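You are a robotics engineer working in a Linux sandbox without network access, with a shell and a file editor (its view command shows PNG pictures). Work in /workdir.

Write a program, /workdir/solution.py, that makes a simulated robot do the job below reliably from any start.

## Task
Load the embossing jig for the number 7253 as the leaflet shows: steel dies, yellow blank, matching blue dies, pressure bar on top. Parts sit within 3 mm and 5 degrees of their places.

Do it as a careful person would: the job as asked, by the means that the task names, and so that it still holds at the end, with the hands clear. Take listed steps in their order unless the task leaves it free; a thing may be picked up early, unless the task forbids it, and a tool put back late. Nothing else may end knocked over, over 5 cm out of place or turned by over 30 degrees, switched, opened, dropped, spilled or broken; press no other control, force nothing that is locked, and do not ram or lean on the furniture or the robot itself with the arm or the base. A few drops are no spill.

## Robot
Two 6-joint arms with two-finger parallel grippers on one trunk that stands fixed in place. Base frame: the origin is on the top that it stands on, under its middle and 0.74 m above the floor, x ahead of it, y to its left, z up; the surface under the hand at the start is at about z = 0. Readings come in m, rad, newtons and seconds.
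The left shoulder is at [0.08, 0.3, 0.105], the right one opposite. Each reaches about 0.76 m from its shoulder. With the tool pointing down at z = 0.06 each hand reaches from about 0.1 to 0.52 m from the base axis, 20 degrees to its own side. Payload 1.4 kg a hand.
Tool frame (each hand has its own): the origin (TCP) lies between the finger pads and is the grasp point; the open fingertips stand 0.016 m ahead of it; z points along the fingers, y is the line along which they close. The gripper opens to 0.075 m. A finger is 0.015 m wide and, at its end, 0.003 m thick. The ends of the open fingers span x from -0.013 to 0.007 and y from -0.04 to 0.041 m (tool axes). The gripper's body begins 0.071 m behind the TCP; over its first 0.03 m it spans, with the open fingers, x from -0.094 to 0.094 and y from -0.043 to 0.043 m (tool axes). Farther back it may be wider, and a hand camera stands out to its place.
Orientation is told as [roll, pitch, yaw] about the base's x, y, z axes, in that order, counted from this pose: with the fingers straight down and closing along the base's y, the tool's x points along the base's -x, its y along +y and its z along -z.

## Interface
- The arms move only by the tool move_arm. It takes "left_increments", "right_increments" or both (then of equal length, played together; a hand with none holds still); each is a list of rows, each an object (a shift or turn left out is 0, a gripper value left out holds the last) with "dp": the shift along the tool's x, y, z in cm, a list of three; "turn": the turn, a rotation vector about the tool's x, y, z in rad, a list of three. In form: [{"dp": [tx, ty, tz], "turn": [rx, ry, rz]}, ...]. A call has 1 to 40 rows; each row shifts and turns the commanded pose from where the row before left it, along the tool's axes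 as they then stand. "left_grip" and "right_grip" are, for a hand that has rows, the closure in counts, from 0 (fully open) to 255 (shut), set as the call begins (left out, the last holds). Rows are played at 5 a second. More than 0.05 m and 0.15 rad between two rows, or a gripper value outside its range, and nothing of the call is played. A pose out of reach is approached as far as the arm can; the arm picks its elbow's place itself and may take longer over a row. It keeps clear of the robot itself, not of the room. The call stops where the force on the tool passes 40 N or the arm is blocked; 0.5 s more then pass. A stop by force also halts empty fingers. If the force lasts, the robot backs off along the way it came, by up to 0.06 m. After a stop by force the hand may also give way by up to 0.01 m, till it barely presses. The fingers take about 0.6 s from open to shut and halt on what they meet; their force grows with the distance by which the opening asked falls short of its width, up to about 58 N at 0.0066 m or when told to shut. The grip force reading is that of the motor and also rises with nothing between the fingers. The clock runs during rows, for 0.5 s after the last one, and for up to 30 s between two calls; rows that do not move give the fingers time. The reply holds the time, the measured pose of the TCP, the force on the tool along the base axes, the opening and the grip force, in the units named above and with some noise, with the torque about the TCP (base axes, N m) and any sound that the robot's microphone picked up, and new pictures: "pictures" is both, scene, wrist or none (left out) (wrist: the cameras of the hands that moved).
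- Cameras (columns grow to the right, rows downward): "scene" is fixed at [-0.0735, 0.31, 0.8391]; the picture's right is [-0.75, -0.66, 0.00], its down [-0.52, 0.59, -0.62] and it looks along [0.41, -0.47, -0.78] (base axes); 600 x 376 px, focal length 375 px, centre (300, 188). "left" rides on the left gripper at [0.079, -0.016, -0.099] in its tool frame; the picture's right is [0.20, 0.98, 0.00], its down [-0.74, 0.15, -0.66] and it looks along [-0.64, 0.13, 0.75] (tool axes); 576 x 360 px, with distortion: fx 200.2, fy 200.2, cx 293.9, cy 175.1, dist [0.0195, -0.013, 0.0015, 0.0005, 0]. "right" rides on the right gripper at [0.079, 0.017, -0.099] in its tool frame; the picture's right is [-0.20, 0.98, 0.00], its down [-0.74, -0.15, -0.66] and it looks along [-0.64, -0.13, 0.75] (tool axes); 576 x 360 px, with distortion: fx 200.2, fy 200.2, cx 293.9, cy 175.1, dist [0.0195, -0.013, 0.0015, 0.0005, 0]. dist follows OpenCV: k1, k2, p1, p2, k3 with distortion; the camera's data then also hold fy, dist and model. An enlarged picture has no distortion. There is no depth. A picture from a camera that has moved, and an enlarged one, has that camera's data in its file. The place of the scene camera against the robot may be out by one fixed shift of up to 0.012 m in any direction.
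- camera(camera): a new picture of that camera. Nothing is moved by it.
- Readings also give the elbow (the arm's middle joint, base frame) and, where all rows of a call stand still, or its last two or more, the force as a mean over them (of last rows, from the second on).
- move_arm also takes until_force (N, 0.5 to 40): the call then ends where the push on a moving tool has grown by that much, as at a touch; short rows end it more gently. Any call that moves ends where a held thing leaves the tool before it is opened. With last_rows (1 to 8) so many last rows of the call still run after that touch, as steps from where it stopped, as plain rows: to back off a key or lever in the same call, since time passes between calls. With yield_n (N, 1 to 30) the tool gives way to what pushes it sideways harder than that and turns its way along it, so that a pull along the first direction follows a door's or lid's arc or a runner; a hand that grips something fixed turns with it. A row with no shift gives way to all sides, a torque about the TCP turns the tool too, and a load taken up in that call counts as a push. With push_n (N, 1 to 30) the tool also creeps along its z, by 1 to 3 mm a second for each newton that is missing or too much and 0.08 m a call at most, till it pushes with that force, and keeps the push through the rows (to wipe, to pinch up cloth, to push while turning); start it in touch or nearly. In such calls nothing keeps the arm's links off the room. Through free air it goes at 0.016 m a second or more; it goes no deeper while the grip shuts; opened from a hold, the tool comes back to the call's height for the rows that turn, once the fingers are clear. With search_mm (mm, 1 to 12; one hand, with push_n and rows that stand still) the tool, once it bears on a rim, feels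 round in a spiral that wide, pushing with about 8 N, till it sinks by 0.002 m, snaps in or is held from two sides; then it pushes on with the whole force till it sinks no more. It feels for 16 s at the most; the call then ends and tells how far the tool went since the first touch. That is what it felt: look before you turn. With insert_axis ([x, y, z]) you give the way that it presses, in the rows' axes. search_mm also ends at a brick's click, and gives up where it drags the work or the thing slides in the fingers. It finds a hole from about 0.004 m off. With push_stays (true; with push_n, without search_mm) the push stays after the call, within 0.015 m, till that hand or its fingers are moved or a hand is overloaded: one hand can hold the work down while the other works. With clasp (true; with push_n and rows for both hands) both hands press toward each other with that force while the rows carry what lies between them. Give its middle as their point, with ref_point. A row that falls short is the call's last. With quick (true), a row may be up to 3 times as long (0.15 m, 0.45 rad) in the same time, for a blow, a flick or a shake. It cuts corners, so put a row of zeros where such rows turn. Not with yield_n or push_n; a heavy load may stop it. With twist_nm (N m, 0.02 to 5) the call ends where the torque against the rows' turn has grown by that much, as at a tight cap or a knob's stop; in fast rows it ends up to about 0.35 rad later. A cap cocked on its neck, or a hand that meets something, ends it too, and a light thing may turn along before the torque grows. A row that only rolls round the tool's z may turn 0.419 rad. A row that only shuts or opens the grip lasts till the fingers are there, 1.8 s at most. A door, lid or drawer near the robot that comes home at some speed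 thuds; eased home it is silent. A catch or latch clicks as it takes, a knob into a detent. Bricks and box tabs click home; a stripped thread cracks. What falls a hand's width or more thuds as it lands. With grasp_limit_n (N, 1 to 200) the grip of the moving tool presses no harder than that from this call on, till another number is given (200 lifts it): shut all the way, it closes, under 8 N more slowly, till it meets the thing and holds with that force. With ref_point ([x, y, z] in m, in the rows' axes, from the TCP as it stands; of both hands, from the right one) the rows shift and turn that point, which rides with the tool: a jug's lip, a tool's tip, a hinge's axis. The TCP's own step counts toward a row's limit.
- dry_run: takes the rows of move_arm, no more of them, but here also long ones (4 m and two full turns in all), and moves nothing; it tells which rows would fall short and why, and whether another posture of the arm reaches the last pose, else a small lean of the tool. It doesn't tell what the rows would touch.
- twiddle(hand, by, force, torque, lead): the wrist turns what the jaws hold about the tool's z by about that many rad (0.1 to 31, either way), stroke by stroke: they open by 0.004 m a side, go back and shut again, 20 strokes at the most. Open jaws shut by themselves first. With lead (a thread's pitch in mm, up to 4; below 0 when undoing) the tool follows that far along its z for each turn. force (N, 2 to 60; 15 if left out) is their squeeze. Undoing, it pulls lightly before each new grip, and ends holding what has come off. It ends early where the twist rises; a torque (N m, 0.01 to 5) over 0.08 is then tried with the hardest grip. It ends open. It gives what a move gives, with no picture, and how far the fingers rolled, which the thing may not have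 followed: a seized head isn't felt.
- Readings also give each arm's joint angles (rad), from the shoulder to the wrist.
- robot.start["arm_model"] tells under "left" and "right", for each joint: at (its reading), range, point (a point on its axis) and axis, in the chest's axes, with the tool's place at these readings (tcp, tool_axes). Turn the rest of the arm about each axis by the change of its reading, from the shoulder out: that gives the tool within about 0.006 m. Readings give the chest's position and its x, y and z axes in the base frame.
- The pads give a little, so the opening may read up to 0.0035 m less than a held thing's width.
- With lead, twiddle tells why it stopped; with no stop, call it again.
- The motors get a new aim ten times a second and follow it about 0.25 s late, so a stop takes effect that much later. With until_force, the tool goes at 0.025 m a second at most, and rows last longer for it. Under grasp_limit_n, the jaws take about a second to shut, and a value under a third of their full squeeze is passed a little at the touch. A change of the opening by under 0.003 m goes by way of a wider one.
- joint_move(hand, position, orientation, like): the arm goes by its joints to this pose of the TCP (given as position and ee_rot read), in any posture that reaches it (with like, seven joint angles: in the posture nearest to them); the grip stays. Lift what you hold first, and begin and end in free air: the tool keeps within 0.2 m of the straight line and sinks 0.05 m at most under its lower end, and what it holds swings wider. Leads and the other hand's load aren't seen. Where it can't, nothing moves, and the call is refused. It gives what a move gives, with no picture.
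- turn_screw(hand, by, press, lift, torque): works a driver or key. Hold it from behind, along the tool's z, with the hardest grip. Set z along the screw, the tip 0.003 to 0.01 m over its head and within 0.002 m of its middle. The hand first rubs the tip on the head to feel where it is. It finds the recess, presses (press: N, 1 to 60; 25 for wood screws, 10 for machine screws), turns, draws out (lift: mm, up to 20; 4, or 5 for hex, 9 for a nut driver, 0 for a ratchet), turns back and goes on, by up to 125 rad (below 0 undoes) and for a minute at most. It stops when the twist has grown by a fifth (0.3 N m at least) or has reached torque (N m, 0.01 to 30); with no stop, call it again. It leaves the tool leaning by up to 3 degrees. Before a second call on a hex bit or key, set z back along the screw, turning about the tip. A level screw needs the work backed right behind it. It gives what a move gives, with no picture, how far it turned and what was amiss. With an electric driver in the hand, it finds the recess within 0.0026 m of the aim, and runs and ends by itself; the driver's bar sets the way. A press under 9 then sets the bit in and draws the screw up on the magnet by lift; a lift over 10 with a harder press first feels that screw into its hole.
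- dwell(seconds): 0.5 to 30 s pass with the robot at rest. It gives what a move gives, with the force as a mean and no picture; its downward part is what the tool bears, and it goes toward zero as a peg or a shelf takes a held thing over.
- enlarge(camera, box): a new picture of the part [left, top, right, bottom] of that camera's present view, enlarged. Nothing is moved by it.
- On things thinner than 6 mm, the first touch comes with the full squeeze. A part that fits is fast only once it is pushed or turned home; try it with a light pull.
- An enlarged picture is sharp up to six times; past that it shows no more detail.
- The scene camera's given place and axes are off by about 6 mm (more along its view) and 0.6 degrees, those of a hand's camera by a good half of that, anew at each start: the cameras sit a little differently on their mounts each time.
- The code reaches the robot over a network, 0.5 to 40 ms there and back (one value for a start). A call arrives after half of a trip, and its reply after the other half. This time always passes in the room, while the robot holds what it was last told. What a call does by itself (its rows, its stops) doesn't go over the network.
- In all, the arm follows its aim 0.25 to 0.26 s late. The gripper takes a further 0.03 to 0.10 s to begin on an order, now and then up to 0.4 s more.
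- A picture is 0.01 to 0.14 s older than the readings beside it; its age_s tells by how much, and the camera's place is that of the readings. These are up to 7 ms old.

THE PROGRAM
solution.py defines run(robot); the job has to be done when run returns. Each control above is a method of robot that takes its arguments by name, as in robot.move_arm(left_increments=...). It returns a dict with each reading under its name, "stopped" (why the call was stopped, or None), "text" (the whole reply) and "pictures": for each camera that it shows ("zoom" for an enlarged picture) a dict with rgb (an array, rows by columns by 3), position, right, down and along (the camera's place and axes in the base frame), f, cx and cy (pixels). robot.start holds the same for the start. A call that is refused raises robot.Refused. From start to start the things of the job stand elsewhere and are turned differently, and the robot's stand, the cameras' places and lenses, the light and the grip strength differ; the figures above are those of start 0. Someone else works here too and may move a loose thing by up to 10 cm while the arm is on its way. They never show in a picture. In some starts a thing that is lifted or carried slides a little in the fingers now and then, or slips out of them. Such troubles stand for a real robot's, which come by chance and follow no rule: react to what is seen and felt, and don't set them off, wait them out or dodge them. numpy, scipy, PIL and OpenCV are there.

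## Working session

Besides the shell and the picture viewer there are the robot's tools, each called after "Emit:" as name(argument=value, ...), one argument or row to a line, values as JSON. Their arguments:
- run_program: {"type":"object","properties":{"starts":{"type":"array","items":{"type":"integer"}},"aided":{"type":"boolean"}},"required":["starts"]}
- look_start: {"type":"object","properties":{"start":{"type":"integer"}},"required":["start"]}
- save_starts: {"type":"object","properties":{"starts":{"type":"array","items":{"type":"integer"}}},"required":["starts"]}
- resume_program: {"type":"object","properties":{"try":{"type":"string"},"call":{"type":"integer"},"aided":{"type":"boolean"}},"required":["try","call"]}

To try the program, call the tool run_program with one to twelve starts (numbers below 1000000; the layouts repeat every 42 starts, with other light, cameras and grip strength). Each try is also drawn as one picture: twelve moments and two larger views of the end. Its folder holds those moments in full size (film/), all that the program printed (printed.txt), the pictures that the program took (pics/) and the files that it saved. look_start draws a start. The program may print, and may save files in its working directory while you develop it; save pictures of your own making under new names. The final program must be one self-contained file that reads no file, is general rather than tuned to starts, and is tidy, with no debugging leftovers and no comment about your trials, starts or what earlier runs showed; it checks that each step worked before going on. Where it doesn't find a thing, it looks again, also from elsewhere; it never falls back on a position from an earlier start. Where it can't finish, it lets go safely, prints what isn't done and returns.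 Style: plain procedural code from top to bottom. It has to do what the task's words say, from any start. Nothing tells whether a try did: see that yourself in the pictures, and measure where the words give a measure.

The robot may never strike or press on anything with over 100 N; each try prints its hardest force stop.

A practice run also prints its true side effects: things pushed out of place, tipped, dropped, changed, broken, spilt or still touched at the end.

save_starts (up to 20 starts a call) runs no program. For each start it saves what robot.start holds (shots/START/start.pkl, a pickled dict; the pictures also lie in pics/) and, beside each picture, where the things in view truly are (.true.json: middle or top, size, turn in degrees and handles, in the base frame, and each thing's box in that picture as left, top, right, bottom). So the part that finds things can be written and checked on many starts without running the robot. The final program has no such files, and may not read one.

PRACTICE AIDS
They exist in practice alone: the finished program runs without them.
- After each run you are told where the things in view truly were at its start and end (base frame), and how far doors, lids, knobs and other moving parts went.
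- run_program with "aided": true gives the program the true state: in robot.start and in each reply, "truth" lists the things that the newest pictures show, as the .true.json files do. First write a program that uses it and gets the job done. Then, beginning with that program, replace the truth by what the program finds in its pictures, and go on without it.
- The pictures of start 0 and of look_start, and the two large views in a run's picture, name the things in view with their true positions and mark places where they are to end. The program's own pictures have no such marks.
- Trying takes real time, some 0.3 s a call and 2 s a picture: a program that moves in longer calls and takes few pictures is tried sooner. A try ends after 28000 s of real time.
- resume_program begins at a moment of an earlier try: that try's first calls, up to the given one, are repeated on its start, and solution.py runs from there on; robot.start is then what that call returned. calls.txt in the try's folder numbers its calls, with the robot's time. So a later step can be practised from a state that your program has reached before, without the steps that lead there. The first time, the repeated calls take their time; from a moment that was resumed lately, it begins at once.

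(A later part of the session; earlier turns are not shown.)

```bash
cd /workdir/dev; cat src/c_motion.py src/d_plan.py
```

```text
# ---------------------------------------------------------------- the robot's state

# The model holds for each arm six joint offsets, two rates of sag and a shift, then the jig's x, y and yaw.
ARM_GUESS = [0, -0.005, 0.008, 0, 0, 0, 0.015, -0.003, 0, 0, -0.003]
ARM_DOUBT = [0.012, 0.012, 0.015, 0.035, 0.035, 0.04, 0.006, 0.005, 0.003, 0.003, 0.003]


class Trouble(Exception):
    """A step has not worked."""


def read_pose(reading, hand):
    return pose(Rotation.from_euler('xyz', reading[hand + '_ee_rot']).as_matrix() @ DOWN, reading[hand + '_position'])


def first_model(start):
    """The first guess at the model and its covariance. At the start the fingertips are read about right."""
    mix = np.eye(25)
    for first, hand in zip((0, 11), HANDS):
        tool = read_pose(start, hand)
        mix[first + 8:first + 11, first:first + 8] = np.transpose(
            [(tool - true_pose(1e-5 * e, hand, joints_for(hand, tool)))[:3, 3] for e in np.eye(25)[first:first + 8]]) / 1e-5
    return mix @ (ARM_GUESS * 2 + [0, 0, 0]), mix @ np.diag(np.square(ARM_DOUBT * 2 + [1, 1, 3])) @ mix.T


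def new_bot(robot):
    """All that the program knows. traces holds the last known poses of the things that are missing."""
    start = robot.start
    bot = SimpleNamespace(robot=robot, reading=start, arms={}, lenses={}, things={}, traces={}, loaded={}, held=None,
                          failed=[], duds=[], floor=np.zeros(FLOOR.shape[:2], np.float32))
    bot.model, bot.doubt = first_model(start)
    for camera, picture in start['pictures'].items():
        bot.lenses[camera] = SimpleNamespace(pose=picture_pose(picture), f=picture['f'], cast=np.zeros(2),
                                             centre=np.array([picture['cx'], picture['cy']]),
                                             size=np.array(picture['rgb'].shape[1::-1]))
    for hand in HANDS:
        tool = read_pose(start, hand)
        bot.arms[hand] = SimpleNamespace(command=tool, side=np.zeros(6), trim=np.zeros(6), parked=False,
                                         mount=inverse(tool) @ bot.lenses[hand].pose)
    return bot


def forget(bot, name):
    bot.traces[name] = bot.things.pop(name)


def joint_errors(model, hand, joints):
    """How far the true joints are from their readings: fixed offsets, and the sag under the arm's weight."""
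    errors = model[11 * HANDS.index(hand):]
    forearm = FOREARM * np.sin(joints[1] + joints[2] - KINK)
    return errors[:6] + [0, errors[6] * (2 * UPPER_ARM * np.sin(joints[1]) + forearm), errors[7] * forearm, 0, 0, 0]


def arm_shift(model, hand):
    return model[11 * HANDS.index(hand):][8:11]


def true_pose(model, hand, joints):
    return shifted(forward(hand, joints + joint_errors(model, hand, joints)), arm_shift(model, hand))


def read_joints(bot, hand):
    return joints_for(hand, read_pose(bot.reading, hand))


def tool_pose(bot, hand):
    return true_pose(bot.model, hand, read_joints(bot, hand))


def motor_joints(bot, hand, tool):
    joints = joints_for(hand, shifted(tool, -arm_shift(bot.model, hand)))
    return joints - joint_errors(bot.model, hand, joints)


def radius_of(hand, frame):
    return np.linalg.norm(frame[:2, 3] - BASE[hand][:2])


def at_radius(hand, frame, radius):
    return shifted(frame, unit(np.r_[frame[:2, 3] - BASE[hand][:2], 0]) * (radius - radius_of(hand, frame)))


def leeway(bot, hand, tool):
    """The angle by which the joints, read and true, keep off their limits; below zero the pose is out of reach."""
    read, true = motor_joints(bot, hand, tool), joints_for(hand, at_radius(hand, tool, radius_of(hand, tool) + 0.003))
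    least = joints_for(hand, shifted(tool, -arm_shift(bot.model, hand)))[2] - LIMITS[2, 0]
    return min(least, np.min([read - LIMITS[:, 0], LIMITS[:, 1] - read]),
               np.min([true - LIMITS[:, 0], LIMITS[:, 1] - true]) + 0.035)


def opening(bot, hand):
    return bot.reading[hand + '_gripper_width']


def learn(bot, hand, name, found, z):
    """Corrects the model by the sight of a thing that lies level at height z; the jig also keeps its place.

    Returns the thing's pose under the corrected model.
    """
    joints, in_tool = read_joints(bot, hand), inverse(tool_pose(bot, hand)) @ found.pose

    def misfit(model):
        frame = true_pose(model, hand, joints) @ in_tool
        return np.r_[frame[:2, 3] - model[-3:-1], frame[2, 3] - z, -frame[1, 2], frame[0, 2],
                     wrap(yaw_of(frame) - model[-1])]

    used = list(range(6)) if name == 'jig' else [2, 3, 4]
    noise = (4 * found.error + np.diag(np.square([0.0013] * 3 + [0.006] * 3)))[np.ix_(used, used)]
    slopes = np.transpose([misfit(bot.model + 1e-5 * e) - misfit(bot.model) for e in np.eye(25)])[used] / 1e-5
    error = misfit(bot.model)[used]

    def surprise():
        return error @ np.linalg.solve(slopes @ bot.doubt @ slopes.T + noise, error)

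    if name == 'jig' and surprise() > 25:
        bot.doubt[-3:, -3:] += np.eye(3)
    if surprise() < 40:
        gain = bot.doubt @ slopes.T @ np.linalg.inv(slopes @ bot.doubt @ slopes.T + noise)
        bot.model, bot.doubt = bot.model - gain @ error, bot.doubt - gain @ slopes @ bot.doubt
        bot.doubt += np.diag(np.square(([0.0004] * 8 + [0.0001] * 3) * 2 + [0.0003, 0.0003, 0.001]))
    return tool_pose(bot, hand) @ in_tool


def look(bot, camera, points=None):
    """A new view from a camera: all that it sees, or enlarged so that it just shows these points."""
    lens = bot.lenses[camera]
    if camera in HANDS:
        lens.pose = tool_pose(bot, camera) @ bot.arms[camera].mount
    middle, half = lens.size / 2, lens.size / 2
    if points is not None:
        pixels = np.clip(project(lens, points), 0, lens.size)
        half = half * np.clip((np.ptp(pixels, axis=0) / lens.size).max(), 1 / 6, 1)
        middle = np.clip((pixels.min(0) + pixels.max(0)) / 2, half, lens.size - half)
    box = [int(value) for value in np.round([*(middle - half), *(middle + half)])]
    view = make_view(bot.robot.enlarge(camera=camera, box=box)['pictures']['zoom'], lens.pose, lens.cast)
    view.clear[:3], view.clear[-3:], view.clear[:, :3], view.clear[:, -3:] = 0, 0, 0, 0
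    if camera in HANDS:
        cover_hand(view, tool_pose(bot, camera), opening(bot, camera))
    return view


# ---------------------------------------------------------------- moving

def between(start, goal, step, angle):
    """Poses along the straight way to the goal, the goal included."""
    shift, turn = goal[:3, 3] - start[:3, 3], turn_of(inverse(start) @ goal)
    count = max(1, int(np.ceil(max(np.linalg.norm(shift) / step, np.linalg.norm(turn) / angle))))
    return [pose(start[:3, :3] @ rotation(turn * s), start[:3, 3] + shift * s) for s in np.arange(1, count + 1) / count]


def row_to(start, goal):
    step = inverse(start) @ goal
    return {'dp': (100 * step[:3, 3]).tolist(), 'turn': turn_of(step).tolist()}


def play(bot, hand, rows, width=None, **options):
    if width is not None:
        options[hand + '_grip'] = int(round(255 * (1 - np.clip(width, 0, OPEN) / OPEN)))
    bot.arms[hand].parked = False
    for first in range(0, len(rows), 40):
        bot.reading = bot.robot.move_arm(**{hand + '_increments': rows[first:first + 40]}, **options)
        if bot.reading['stopped']:
            bot.arms[hand].command = read_pose(bot.reading, hand)
            raise Trouble(f"the {hand} arm was stopped: {bot.reading['stopped']}")


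def move(bot, hand, goals, width=None, step=0.03, rest=1, free=True):
    """Takes the tool through the goals, leading each joint by its friction. In free air it learns what else lags."""
    arm, here, last, rows = bot.arms[hand], tool_pose(bot, hand), read_joints(bot, hand), []
    for goal in goals:
        for frame in between(here, goal, step, 0.12):
            wanted = motor_joints(bot, hand, frame)
            arm.side, last = np.clip(arm.side + (wanted - last) / 0.0015, -1, 1), wanted
            for command in between(arm.command, forward(hand, wanted + arm.trim + FRICTION * arm.side), 0.045, 0.145):
                rows.append(row_to(arm.command, command))
                arm.command = command
        here = goal
    play(bot, hand, rows + [{}] * rest, width)
    if free:
        if distance(tool_pose(bot, hand), here) > 0.025:
            arm.command, arm.trim = read_pose(bot.reading, hand), np.zeros(6)
            raise Trouble(f'the {hand} arm has not got to its goal')
        arm.trim = np.clip(arm.trim + 0.7 * (last - read_joints(bot, hand)), -0.04, 0.04)


def lower(bot, hand, goal, step, up=(0, 0, 1)):
    """Comes down on a line through the goal step by step, so that friction keeps each joint on one side."""
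    height = max(tool_pose(bot, hand)[2, 3] - goal[2, 3], 0)
    for rest in np.linspace(height, 0, int(np.ceil(height / step)) + 1)[1:]:
        if tool_pose(bot, hand)[2, 3] - goal[2, 3] > rest + 0.0005:
            move(bot, hand, [shifted(goal, np.multiply(up, rest / up[2]))], step=0.012)


def sink(bot, hand, goal):
    """Goes down toward the goal until it is there or rests on something, pressing only lightly."""
    lead = 0.008
    while lead < 0.015:
        height = tool_pose(bot, hand)[2, 3] - goal[2, 3]
        if height < 0.002:
            return
        move(bot, hand, [raised(goal, max(height - lead, 0.007 - lead))], step=0.003, rest=2, free=False)
        if tool_pose(bot, hand)[2, 3] - goal[2, 3] > height - 0.0015:
            lead += 0.005


def lift(bot, hand, height):
    """Raises the hand, straight up as far as the arm reaches."""
    here = tool_pose(bot, hand)
    move(bot, hand, [within_reach(bot, hand, raised(here, height * s)) for s in (0.1, 0.4, 0.7, 1)], step=0.008)


def grip(bot, hand, width, **options):
    play(bot, hand, [{}] * 5, width, **options)


# ---------------------------------------------------------------- keeping clear

CELL = 0.004
FLOOR = ground((0.4, 0), (0.6, 1.0), CELL, 0)


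def cells(points):
    return np.clip(np.round((points[..., :2] - FLOOR[0, 0, :2]) / CELL).astype(np.int32), 0,
                   np.array(FLOOR.shape[1::-1], np.int32) - 1)


def stamp(heights, points, height):
    area = cv2.fillConvexPoly(np.zeros(heights.shape, np.uint8), cv2.convexHull(cells(points)), 1) > 0
    heights[area] = np.maximum(heights[area], height)
    return area


def map_floor(bot, views):
    """The heights of all that is not part of the job: low for any other thing, tall for the white leaflet."""
    table, white = (np.max([overhead(view, view.maps[colour], FLOOR) for view in views], 0) > 0.5
                    for colour in ('table', 'white'))
    other = (~table).astype(np.uint8)
    for name, frame in bot.things.items():
        other[stamp(np.zeros(table.shape), apply(frame, corners(name, 0.014)), 0)] = 0
    other = cv2.morphologyEx(other, cv2.MORPH_OPEN, disc(5))
    sheet = cv2.morphologyEx((other & white).astype(np.uint8), cv2.MORPH_CLOSE, disc(13)) & other
    sheet = cv2.morphologyEx(sheet, cv2.MORPH_OPEN, disc(23))
    bot.floor = np.maximum(0.028 * other, np.minimum(3 * CELL * cv2.distanceTransform(sheet, cv2.DIST_L2, 3), 0.27))
    bot.floor = bot.floor.astype(np.float32)
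    for place, radius, height in ((BASE['left'], 0.04, 0.15), (BASE['right'], 0.04, 0.15), (np.zeros(3), 0.03, 0.6)):
        bot.floor[np.linalg.norm(FLOOR[..., :2] - place[:2], axis=2) < radius] = height


def obstacles(bot, without, margin):
    """A map of the heights of all things but these, each widened by the margin."""
    heights = bot.floor.copy()
    frames = {name: frame for name, frame in bot.things.items() if name not in without}
    if 'jig' in frames:
        frames.update({name: frames['jig'] @ seat for name, seat in bot.loaded.items()})
        for x, y, radius, _, top in PINS:
            stamp(heights, apply(frames['jig'], np.c_[rectangle(radius, radius) + [x, y], np.zeros(4)]), FEET + top)
    for name, frame in frames.items():
        box = apply(frame, corners(name))
        stamp(heights, box, box[:, 2].max() + RELIEF)
    return cv2.dilate(heights, disc(2 * round(margin / CELL) + 1))


def hand_points(width):
    """Points on the fingers, the gripper's body and the camera, in the tool's frame."""
    sections = [(0.013, -0.006, 0.003, 0.003), (0.0, -0.013, 0.009, 0.007), (-0.02, -0.02, 0.015, 0.014),
                (-0.045, -0.035, 0.022, 0.025)]
    fingers = [(x, side * (width / 2 + y), z) for z, back, front, thick in sections
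               for side in (-1, 1) for x in (back, (back + front) / 2, front) for y in (0, thick)]
    return np.array(fingers + list(product(np.linspace(-0.094, 0.094, 13), np.linspace(-0.045, 0.045, 7), [-0.071])))


def part_points(name):
    width, length, _ = SIZE[kind_of(name)]
    return ground((0, 0), (width / 2, length / 2), min(width / 4, 0.009), 0).reshape(-1, 3)


def gaps(heights, points):
    at = cells(points)
    return points[:, 2] - heights[at[:, 1], at[:, 0]]


def clearance(heights, points):
    return gaps(heights, points).min()


def within_reach(bot, hand, frame):
    """The pose, drawn toward the arm's base as far as it takes."""
    for pull in np.arange(0, 0.2, 0.005):
        nearer = at_radius(hand, frame, radius_of(hand, frame) - pull)
        if leeway(bot, hand, nearer) > 0.03:
            return nearer
    return frame


def levelled(tool, held):
    """The tool's pose, tilted so that the part that it holds is level."""
    up = (tool @ held)[:3, 2]
    return pose(rotation(unit(np.cross(up, [0, 0, 1])) * np.arccos(np.clip(up[2], -1, 1))) @ tool[:3, :3], tool[:3, 3])


def upper_hull(values):
    hull = []
    for i, value in enumerate(values):
        while len(hull) > 1 and ((values[hull[-1]] - values[hull[-2]]) * (i - hull[-2])
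                                 <= (value - values[hull[-2]]) * (hull[-1] - hull[-2])):
            hull.pop()
        hull.append(i)
    return np.interp(np.arange(len(values)), hull, values[hull])


def route(bot, hand, start, goal, width, name=None, held=None):
    """Poses that take the hand, and a part held level, over the obstacles and no higher; None if there is no way."""
    body = hand_points(width) if name is None else np.vstack([hand_points(width), apply(held, part_points(name))])
    first, last = joints_for(hand, start), joints_for(hand, goal)
    count = 2 + int(np.max(abs(last - first) * [25, 25, 25, 15, 15, 10]))
    swing = [forward(hand, first + s * (last - first)) for s in np.linspace(0, 1, count)]
    if name is not None and tilt_of(goal @ held) < 0.1:
        swing = [levelled(frame, held) for frame in swing]
    for margin, aside in ((0.02, 0.012), (0.012, 0.008), (0.005, 0.004)):
        heights = obstacles(bot, [name], aside)
        for widest in (1.0, 0.48, 0.42, 0.36, 0.3, 0.24):
            arc = [at_radius(hand, frame, np.clip(radius_of(hand, frame), 0.17, widest)) for frame in swing]
            path = [start] + between(start, arc[0], 0.012, 0.1) + arc[1:] + between(arc[-1], goal, 0.012, 0.1)
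            z = np.array([frame[2, 3] for frame in path])
            lowest = z + [margin - clearance(heights, apply(frame, body)) for frame in path]
            lifts = np.maximum(upper_hull(lowest) - z, 0)
            path = [raised(frame, lift) for frame, lift in zip(path, lifts)]
            if max(lifts[0], lifts[-1]) < 0.07 and all(leeway(bot, hand, frame) > 0.012 for frame in path[1:]):
                return path + [goal]
    return None


def thinned(path, step):
    """The path with poses about a step apart, slower and with a halt at either end."""
    kept = [path[0], path[0]]
    for i, frame in enumerate(path[1:-2], 1):
        stride = step * min(1, 0.3 + 0.15 * min(i, len(path) - 2 - i))
        if distance(kept[-1], frame) > stride or np.linalg.norm(turn_of(inverse(kept[-1]) @ frame)) > 3.5 * stride:
            kept.append(frame)
    return kept + [path[-2], path[-2], path[-1]]


def clear_of_robot(bot, hand, path):
    """Whether the robot itself lets the arm follow a path."""
    poses = [bot.arms[hand].command] + [forward(hand, motor_joints(bot, hand, path[i]))
                                        for i in np.unique(np.linspace(0, len(path) - 1, 20).astype(int))]
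    reply = bot.robot.dry_run(**{hand + '_increments': [row_to(a, b) for a, b in zip(poses, poses[1:])]})
    return 'fall short' not in reply['text']


def travel(bot, hand, goal, width=None):
    load = (bot.held.name, bot.held.pose) if bot.held and bot.held.hand == hand else ()
    path = route(bot, hand, tool_pose(bot, hand), goal, max(opening(bot, hand), width or 0), *load)
    if path is None:
        raise Trouble(f'the {hand} arm has no clear way')
    bot.arms[hand].trim = np.clip(bot.arms[hand].trim, -0.015, 0.015)
    move(bot, hand, thinned(path, 0.016 if load else 0.022), width, step=0.04)


def park(bot, hand):
    if not bot.arms[hand].parked:
        travel(bot, hand, forward(hand, [1.1 * SIDE[hand], -0.15, 1.65, 1.35, 0, 0]))
        bot.arms[hand].parked = True


def other_hand(hand):
    return HANDS[1 - HANDS.index(hand)]


# ---------------------------------------------------------------- choosing grasps and places

FINGERTIP, FINGERTIP_RADIUS, HOVER = np.array([-0.002, 0, 0.009]), 0.007, 0.016


@lru_cache(None)
def grasps(kind):
    """The ways to hold a part, the plainest first: the tool's pose in the part's frame and how wide it opens.

    The blank is held off its middle, so that the camera sees its end, and the bar tilted so that it sees a hole.
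    """
    width, length, _ = SIZE[kind]
    die, shifts, found = kind in DIES, {'blank': [0.05], 'bar': [-0.004]}.get(kind, [0, 0.018]), []
    for quarter, pitch, lean, skew, shift, snug in product((1, 3, 0, 2), (0, 10, -10, 20, -20, 28, 35, 40, 44),
                                                           (0, 6, -6, 12, -12), (0, 15, -15, 30, -30), shifts, (0, 1)):
        across, aside = quarter % 2 == 1, shift - shifts[0]
        if (not die and (skew or not across)) or (not across and (skew or aside or lean)) or (snug and (skew or lean)):
            continue
        span = width / np.cos(np.radians(skew)) + 0.02 * np.tan(np.radians(abs(skew))) if across else length
        wide, slant = min(span + (0.009 if snug else 0.02), OPEN), np.sin(np.radians(abs(lean)))
        low = -0.0055 - slant * span / 2 if kind == 'blank' else max(0.003, 0.002 + slant * wide / 2)
        heading = rz(quarter * np.pi / 2)
        axes = heading @ rz(np.radians(skew)) @ rx(np.radians(lean)) @ ry(-np.radians(pitch)) @ DOWN
        tool = pose(axes, heading @ [-shift, 0, low + 0.004 * snug + FINGERTIP_RADIUS] - axes @ FINGERTIP)
        cost = ((pitch + 2) / 18) ** 2 + abs(lean) / 4 + abs(skew) / 6 + aside / 0.005 + (0 if across else 2) + 7 * snug
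        found.append(SimpleNamespace(cost=cost + (kind == 'bar') * 3 * ramp(pitch, 10, -10), tool=tool, wide=wide,
                                     span=width if across else length,
                                     square=not (skew or aside or (lean and kind != 'blank'))))
    return sorted(found, key=lambda grasp: grasp.cost)


def tops_for(name):
    """The heights at which a part passes the tops of posts or pins on its way down."""
    return {'bar': [POST_TOP], 'blank': [POST_TOP, PIN_TOP]}.get(name, [PIN_TOP])


def in_jig(name, slot, held):
    """The tool's pose in the jig's frame that seats the part. The blank goes in with the fingertips level."""
    if name == 'blank':
        lean = np.arctan2(held[1, 2], held[1, 0])
        lean = lean - np.pi * round(lean / np.pi)
        slot = raised(slot, SIZE['blank'][0] / 2 * abs(np.sin(lean))) @ pose(ry(lean))
    return slot @ inverse(held)


def slot_for(bot, hand, name, held, spare=0.04):
    """(cost, slot) for the best way to put a part that is held so into the jig, or None."""
    options = []
    for slot in slots(name):
        seated = in_jig(name, slot, held)
        if abs(seated[0 if kind_of(name) in DIES else 1, 1]) < 0.97 or seated[2, 2] > -np.cos(0.53):
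            continue
        tool = bot.things['jig'] @ seated
        room = min(leeway(bot, hand, raised(tool, up)) for up in (0, tops_for(name)[0] - slot[2, 3] + HOVER))
        if room > spare and clearance(bot.floor, apply(tool, hand_points(0.04))) > 0.005:
            options.append((0.1 / room + 2 * ramp(radius_of(hand, tool), 0.2, 0.12), slot))
    return min(options, key=lambda option: option[0], default=None)


def pick_cost(bot, hand, name, frame, grasp, heights):
    """What it costs to take a part at this pose with this grasp, or None where that can't be done."""
    tool = frame @ grasp.tool
    room = leeway(bot, hand, tool)
    if room < 0.025 or leeway(bot, hand, raised(tool, 0.022)) < 0.015:
        return None
    points = apply(tool, hand_points(grasp.wide))
    overlap = np.maximum(-gaps(heights, points) - 0.002 * (points[:, 2] < 0.02), 0)
    if overlap.max() > 0.03:
        return None
    used = sum(name == other and hand == arm and grasp is tried for other, arm, tried in bot.failed)
    return (grasp.cost + 0.05 / room + 2 * ramp(radius_of(hand, tool), 0.2, 0.12) + 3 * used
            + (20 + 500 * overlap.max() + 200 * overlap.sum() if overlap.any() else 0))


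def direct_grasps(bot, name):
    """(cost, hand, grasp, slot) for the grasps with which a hand can put the part into the jig."""
    found = []
    for hand, grasp in product(HANDS, grasps(kind_of(name))):
        place = slot_for(bot, hand, name, inverse(grasp.tool)) if grasp.square else None
        if place:
            found.append((place[0], hand, grasp, place[1]))
    return found


def resting_places(bot, hand, name, held):
    """Free places on the table for a held part, best first by how well it can be taken from there to the jig."""
    wide, near = obstacles(bot, [name], 0.022), obstacles(bot, [name], 0.004)
    onward = sorted(direct_grasps(bot, name), key=lambda way: way[0] + way[2].cost)
    onward = [way for arm in HANDS for way in [way for way in onward if way[1] == arm][:6]]
    footprint, body, places = part_points(name), hand_points(0.06), []
    for x, y, yaw in product(np.arange(0.14, 0.58, 0.03), np.arange(-0.6, 0.61, 0.03), np.arange(12) * np.pi / 6):
        frame = lying(x, y, 0, yaw)
        tool = frame @ inverse(held)
        if not 0.2 < radius_of(hand, frame) < 0.56 or clearance(wide, apply(frame, footprint)) < 0:
            continue
        if leeway(bot, hand, raised(tool, 0.04)) < 0.06 or leeway(bot, hand, tool) < 0.06:
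            continue
        if clearance(near, apply(raised(tool, 0.004), body)) < 0:
            continue
        costs = [(cost, pick_cost(bot, arm, name, frame, grasp, near)) for cost, arm, grasp, _ in onward
                 if radius_of(arm, frame) < 0.58]
        cost = min([a + b for a, b in costs if b is not None], default=50)
        places.append((cost + 3 * distance(frame, bot.things[name]) + 2 * distance(frame, bot.things['jig']), frame))
    return [frame for _, frame in sorted(places, key=lambda place: place[0])]


def over_slot(bot, name, slot, held, height=None):
    """The tool's pose that holds the part over its slot at a height in the jig's frame, or clear of the pins."""
    height = tops_for(name)[0] + HOVER if height is None else height
    return raised(bot.things['jig'] @ in_jig(name, slot, held), height - slot[2, 3])


def viewpoint(bot, hand, name, grasp):
    """A pose above a grasp from which the camera sees the whole part."""
    tool = raised(bot.things[name] @ grasp.tool, 0.04 if kind_of(name) in DIES else 0.07)
    if kind_of(name) not in DIES:
        ahead = unit(tool[:3, 0] * [1, 1, 0])
        beyond = apply(inverse(tool) @ bot.things[name], corners(name))[:, 0].max() - 0.04
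        tool = shifted(tool, ahead * max(beyond, 0) / (ahead @ tool[:3, 0]))
    gap = clearance(obstacles(bot, [], 0.008), apply(tool, hand_points(grasp.wide)))
    return within_reach(bot, hand, raised(tool, np.clip(0.01 - gap, 0, 0.04)))


def choose_grasp(bot, name):
    """The hand, the grasp and the way to it: straight on to the jig if that is easy, else by way of the table."""
    frame, heights, options = bot.things[name], obstacles(bot, [name], 0.004), []
    direct = {(hand, id(grasp)): (cost, slot) for cost, hand, grasp, slot in direct_grasps(bot, name)}
    for hand, grasp in product(HANDS, grasps(kind_of(name))):
        cost = pick_cost(bot, hand, name, frame, grasp, heights) if radius_of(hand, frame) < 0.75 else None
        if cost is not None:
            onward, slot = direct.get((hand, id(grasp)), (40 if name == 'blank' else 6, None))
            options.append((cost + onward, hand, grasp, slot))
    for _, hand, grasp, slot in sorted(options, key=lambda option: option[0])[:40]:
        tool, held = frame @ grasp.tool, inverse(grasp.tool)
        above = within_reach(bot, hand, raised(tool, 0.04))
        if slot is not None and not route(bot, hand, above, over_slot(bot, name, slot, held), grasp.span, name, held):
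            continue
        path = route(bot, hand, tool_pose(bot, hand), viewpoint(bot, hand, name, grasp), grasp.wide)
        if path:
            park(bot, other_hand(hand))
            if clear_of_robot(bot, hand, path + [tool]):
                return hand, grasp
    forget(bot, name)
    raise Trouble(f'no hand can take the {name} where it lies')
```

```bash
cd /workdir/dev; cat src/e_job.py
```

```text
# ---------------------------------------------------------------- looking round

ON_TABLE = [0.03, 0.03, 0.008, 0.02, 0.02, 0.3]
ANYHOW = [0.03, 0.03, 0.03, 0.08, 0.08, 0.3]
TUMBLED = [0.03, 0.03, 0.02, 0.25, 0.25, 0.3]
# Rounds of a search: the side to which the hand is swung, the turns of the arm's base, the hand's pitch.
ROUNDS = [(1, (1.2, 0.65, 0.1, -0.45), -0.3), (-1, (0.6, 0.1, -0.4, -0.9), -0.5), (1, (1.6, 0.9, 0.35, -0.2), -0.6)]


def rest_height(name):
    return {'jig': FEET, 'blank': BATTEN}.get(name, 0.0)


def swing_to(bot, hand, joints):
    """Goes to a posture high above all things by way of the joints; an empty hand opens."""
    start, width = read_joints(bot, hand), None if bot.held and bot.held.hand == hand else OPEN
    path = [start + s * (joints - start) for s in np.linspace(0, 1, 2 + int(8 * abs(joints - start).max()))]
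    move(bot, hand, [true_pose(bot.model, hand, q) for q in path[1:]], width, step=0.04, rest=2)


def lookout(base, side, shoulder=-0.3, pitch=-0.3):
    """A high posture with the hand swung to one side so that its camera looks down."""
    return np.array([base, shoulder, np.pi + pitch - shoulder - 1.45, 1.45, -0.62 * side, 1.57 * side])


def rise(bot, hand):
    """Lifts the hand above all things, drawing it in first."""
    if tool_pose(bot, hand)[2, 3] < 0.1:
        park(bot, hand)
    if tool_pose(bot, hand)[2, 3] < 0.2:
        joints = read_joints(bot, hand)
        swing_to(bot, hand, np.r_[joints[0], -0.45, 1.75, 1.45, 0, joints[5]])


def stand_by(bot, hand):
    """Takes a hand out of the other one's way and view."""
    if not bot.arms[hand].parked:
        rise(bot, hand)
        swing_to(bot, hand, np.array([1.1 * SIDE[hand], -0.45, 1.75, 1.45, 0, 0]))
        bot.arms[hand].parked = True


def find_mount(bot, hand):
    """Corrects the camera's place on the hand by where it sees the two fingertips."""
    arm, rays = bot.arms[hand], {}
    for base in (0.0, 0.4, -0.3, 0.7, 0.2, -0.5, 0.55):
        swing_to(bot, hand, lookout(base * SIDE[hand], SIDE[hand]))
        tips = {side: np.array([0.006, side * (opening(bot, hand) / 2 + 0.002), 0.013]) for side in (-1, 1)}
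        tool = tool_pose(bot, hand)
        view = look(bot, hand, apply(tool, [tips[-1] - [0, 0.025, 0], tips[1] + [0, 0.025, 0]]))
        for side, tip in tips.items():
            ray = fingertip(view, apply(tool, tip))
            if ray is not None:
                rays[side] = np.eye(3) - np.outer(*[arm.mount[:3, :3] @ ray] * 2)
        if len(rays) == 2:
            place = np.linalg.solve(sum(rays.values()), sum(rays[side] @ tips[side] for side in rays))
            if np.linalg.norm(place - arm.mount[:3, 3]) < 0.016:
                arm.mount = pose(arm.mount[:3, :3], place)
                return
            rays = {}
    print(f'The {hand} camera has not seen its fingertips; its place is taken as given.')


def screens_for(bot, name):
    """The parts that may stand between a camera and this thing."""
    screens = {other: frame for other, frame in bot.things.items() if other not in (name, 'jig')}
    if name != 'jig' and 'jig' in bot.things:
        screens.update({other: bot.things['jig'] @ seat for other, seat in bot.loaded.items() if other != name})
    return {other: frame for other, frame in screens.items()
            if name not in bot.things or distance(frame, bot.things[name]) < 0.3}


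def fit_thing(bot, views, name, guess, spread, doubt):
    return fit(views, name, guess, spread, doubt, bot.loaded if name == 'jig' else {}, screens_for(bot, name))


def fit_around(bot, views, name, guess, spread, doubt, rings=2):
    """Fits from the guess and, as long as the fit is poor, from places ever farther round it."""
    fits = []
    for x, y in sorted(product(range(-rings, rings + 1), repeat=2), key=np.linalg.norm):
        fits.append(fit_thing(bot, views, name, guess @ pose(place=[x * doubt, y * doubt, 0]), spread, doubt))
        if fits[-1].quality > 0.62:
            break
    return max(fits, key=lambda found: found.quality)


def laid_down(view, name, frame):
    """A pose seen from afar, moved along the line of sight to the height at which the thing lies."""
    eye, top, z = view.pose[:3, 3], frame[:3, 3] + [0, 0, SIZE[kind_of(name)][2]], rest_height(name)
    x, y, _ = top + (top - eye) * (z - frame[2, 3]) / (top[2] - eye[2])
    return lying(x, y, z, yaw_of(frame))


def identify(view, kind, spot):
    """The name of the die that lies near a spot and its fit, or None twice."""
    _, name, guess = best_match(view, [f'{kind} {digit}' for digit in NUMBER], pose(place=spot), 0.03, range(0, 360, 8))
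    agreement, name, guess = read_digit(view, kind, fit([view], name, guess, ON_TABLE, 0.005).pose)
    found = fit([view], name, guess, ON_TABLE, 0.003)
    return (name, found) if agreement > 0.65 and found.quality > 0.4 else (None, None)


def is_flat(name, frame, slack=1):
    """Whether a part at this pose lies level on the table or on its batten."""
    return tilt_of(frame) < 0.06 * slack and frame[2, 3] < rest_height(name) + 0.008 * slack


def shows(view, name, found):
    """Whether a fit is that of this part, a die's digit included."""
    if kind_of(name) not in DIES:
        return found.quality > 0.5
    agreement, seen, frame = read_digit(view, kind_of(name), found.pose)
    return found.quality > 0.42 and agreement > 0.65 and seen == name and frame[:3, 1] @ found.pose[:3, 1] > 0


def fit_tumbled(bot, view, name, guess):
    """Fits a part from a level guess that is tilted this way and that."""
    top, die = pose(place=[0, 0, SIZE[kind_of(name)][2]]), kind_of(name) in DIES
    fits = [fit_thing(bot, [view], name, guess @ top @ pose(rx(pitch) @ ry(roll) @ rz(flip)) @ inverse(top), TUMBLED, 0.006)
            for pitch in ((0, -0.4, 0.4) if die else (0, -0.12, 0.12, -0.25, 0.25))
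            for roll in ((0,) if name == 'bar' else (0, -0.5, 0.5)) for flip in ((0, np.pi) if die else (0,))]
    return fit_thing(bot, [view], name, max(fits, key=lambda found: found.quality).pose, TUMBLED, 0.004)


def search_near(bot, camera, name):
    """Looks round the place where a part was last known to be. It may lean on something or lie on top of it."""
    kind, (x, y) = kind_of(name), bot.traces[name][:2, 3]
    wide = 0.1 + SIZE[kind][1] / 2
    view = look(bot, camera, np.array(list(product((x - wide, x + wide), (y - wide, y + wide), (0.02,)))))
    others = {other: frame for other, frame in screens_for(bot, name).items() if kind_of(other) == kind}
    turns = range(0, 360, 8) if kind in DIES else range(0, 180, 3)
    matches = [best_match(view, [name], lying(x, y, z, 0), 0.1, turns, others) for z in (0, 0.018, 0.036, 0.055)]
    for _, _, guess in sorted(matches, key=lambda match: -match[0])[:2]:
        close = look(bot, camera, apply(guess, corners(name, 0.025)))
        found = fit_tumbled(bot, close, name, guess)
        if shows(close, name, found) and found.pose[2, 3] > -0.02:
            far = distance(close.pose, found.pose) > 0.3
            bot.things[name] = laid_down(close, name, found.pose) if far and is_flat(name, found.pose, 2) else found.pose
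            return


def scan(bot, camera, wanted):
    """Looks for those of the wanted things that are missing in what one camera sees now; returns that view."""
    wide = look(bot, camera)
    for name in wanted:
        if name != 'jig' and name in bot.traces and name not in bot.things:
            if visible(wide, apply(bot.traces[name], corners(name)), {}).mean() > 0.5:
                search_near(bot, camera, name)
    missing = [name for name in wanted if name not in bot.things]
    for name in [name for name in missing if name in ('jig', 'blank', 'bar')]:
        fits, close = [], None
        for guess in long_guesses(wide, name, rest_height(name)):
            if close is None or distance(guess, fits[-1].pose) > 0.03:
                close = look(bot, camera, apply(guess, corners(name, 0.025)))
            fits.append(fit_thing(bot, [close], name, guess, ANYHOW, 0.012))
        best = max(fits, key=lambda found: found.quality, default=None)
        if best and best.quality > 0.6:
            bot.things[name] = laid_down(wide, name, best.pose)
    for kind in sorted({kind_of(name) for name in missing} & set(DIES)):
        for spot in die_spots(wide, kind):
            known = [frame[:3, 3] for name, frame in bot.things.items() if kind_of(name) in DIES]
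            if any(np.linalg.norm(place[:2] - spot[:2]) < 0.035 for place in known) or is_dud(bot, spot):
                continue
            close = look(bot, camera, spot + np.array(list(product((-0.055, 0.055), (-0.055, 0.055), (0.01,)))))
            name, found = identify(close, kind, spot)
            if name and name not in bot.loaded:
                bot.things[name] = laid_down(close, name, found.pose)
            else:
                bot.duds.append(spot)
            if all(name in bot.things for name in missing if kind_of(name) == kind):
                break
    return wide


def is_dud(bot, spot):
    """Whether a spot is on the robot or has twice been looked at in vain."""
    on_robot = spot[0] < 0.1 and not 0.06 < abs(spot[1]) < 0.15 and abs(spot[1]) < 0.44
    return on_robot or sum(np.linalg.norm(dud - spot) < 0.025 for dud in bot.duds) > 1


def sweep(bot, wanted, thorough=False):
    """Looks over the table from above, hand after hand, and with the scene camera; returns the hands' views."""
    views = []
    for side, bases, pitch in ROUNDS:
        bot.duds = []
        for hand in HANDS:
            stand_by(bot, other_hand(hand))
            rise(bot, hand)
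            for base in bases:
                swing_to(bot, hand, lookout(base * SIDE[hand], side * SIDE[hand], pitch=pitch))
                views.append(scan(bot, hand, wanted))
                if not thorough and all(name in bot.things for name in wanted):
                    return views
        if not all(name in bot.things for name in wanted):
            scan(bot, 'scene', wanted)
        if all(name in bot.things for name in wanted):
            break
    return views


def find(bot, name):
    for camera in [hand for hand in HANDS if not bot.arms[hand].parked] + ['scene']:
        if name not in bot.things:
            scan(bot, camera, [name])
    if name not in bot.things:
        sweep(bot, [name])
    if name not in bot.things:
        raise Trouble(f'the {name} is nowhere to be seen')


def calibrate(bot, hand):
    """Learns the arm's joint errors from views of the jig out of several high postures."""
    for side, shoulder in ((1, -0.45), (1, 0.15), (-1, 0.0), (-1, -0.45)):
        options = []
        for base, pitch, tilt in product(np.arange(-1.0, 1.3, 0.1), (-0.25, -0.45, -0.65), (0.35, 0.6, 0.85)):
            joints = lookout(base * SIDE[hand], side * SIDE[hand], shoulder, pitch)
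            joints[4] = np.sign(joints[4]) * tilt
            tool = forward(hand, joints)
            seen = apply(inverse(tool @ bot.arms[hand].mount), bot.things['jig'][:3, 3])
            if tool[2, 3] > 0.3 and np.linalg.norm(tool[:2, 3]) > 0.17:
                options.append((np.linalg.norm(unit(seen) - [0, -0.33, 0.94]) + 0.5 * seen[2], tuple(joints)))
        swing_to(bot, hand, np.array(min(options)[1]))
        wide = look(bot, hand)
        guesses = [guess for guess in long_guesses(wide, 'jig', FEET) if np.cos(yaw_of(guess) - yaw_of(bot.things['jig'])) > 0]
        guess = min(guesses, key=lambda frame: distance(frame, bot.things['jig']), default=bot.things['jig'])
        close = look(bot, hand, apply(guess, corners('jig', 0.025)))
        found = fit_around(bot, [close], 'jig', best_match(close, ['jig'], guess, 0.04, range(-8, 9, 2))[2], ANYHOW, 0.012, 1)
        if found.quality > 0.6:
            bot.things['jig'] = learn(bot, hand, 'jig', found, FEET)
    stand_by(bot, hand)


def survey(bot):
    """Finds the jig, calibrates both arms on it, then finds the parts and maps all else."""
    for hand in HANDS:
        rise(bot, hand)
        find_mount(bot, hand)
        stand_by(bot, hand)
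    find(bot, 'jig')
    for hand in HANDS:
        calibrate(bot, hand)
    map_floor(bot, sweep(bot, ORDER, thorough=True))
    return True
```

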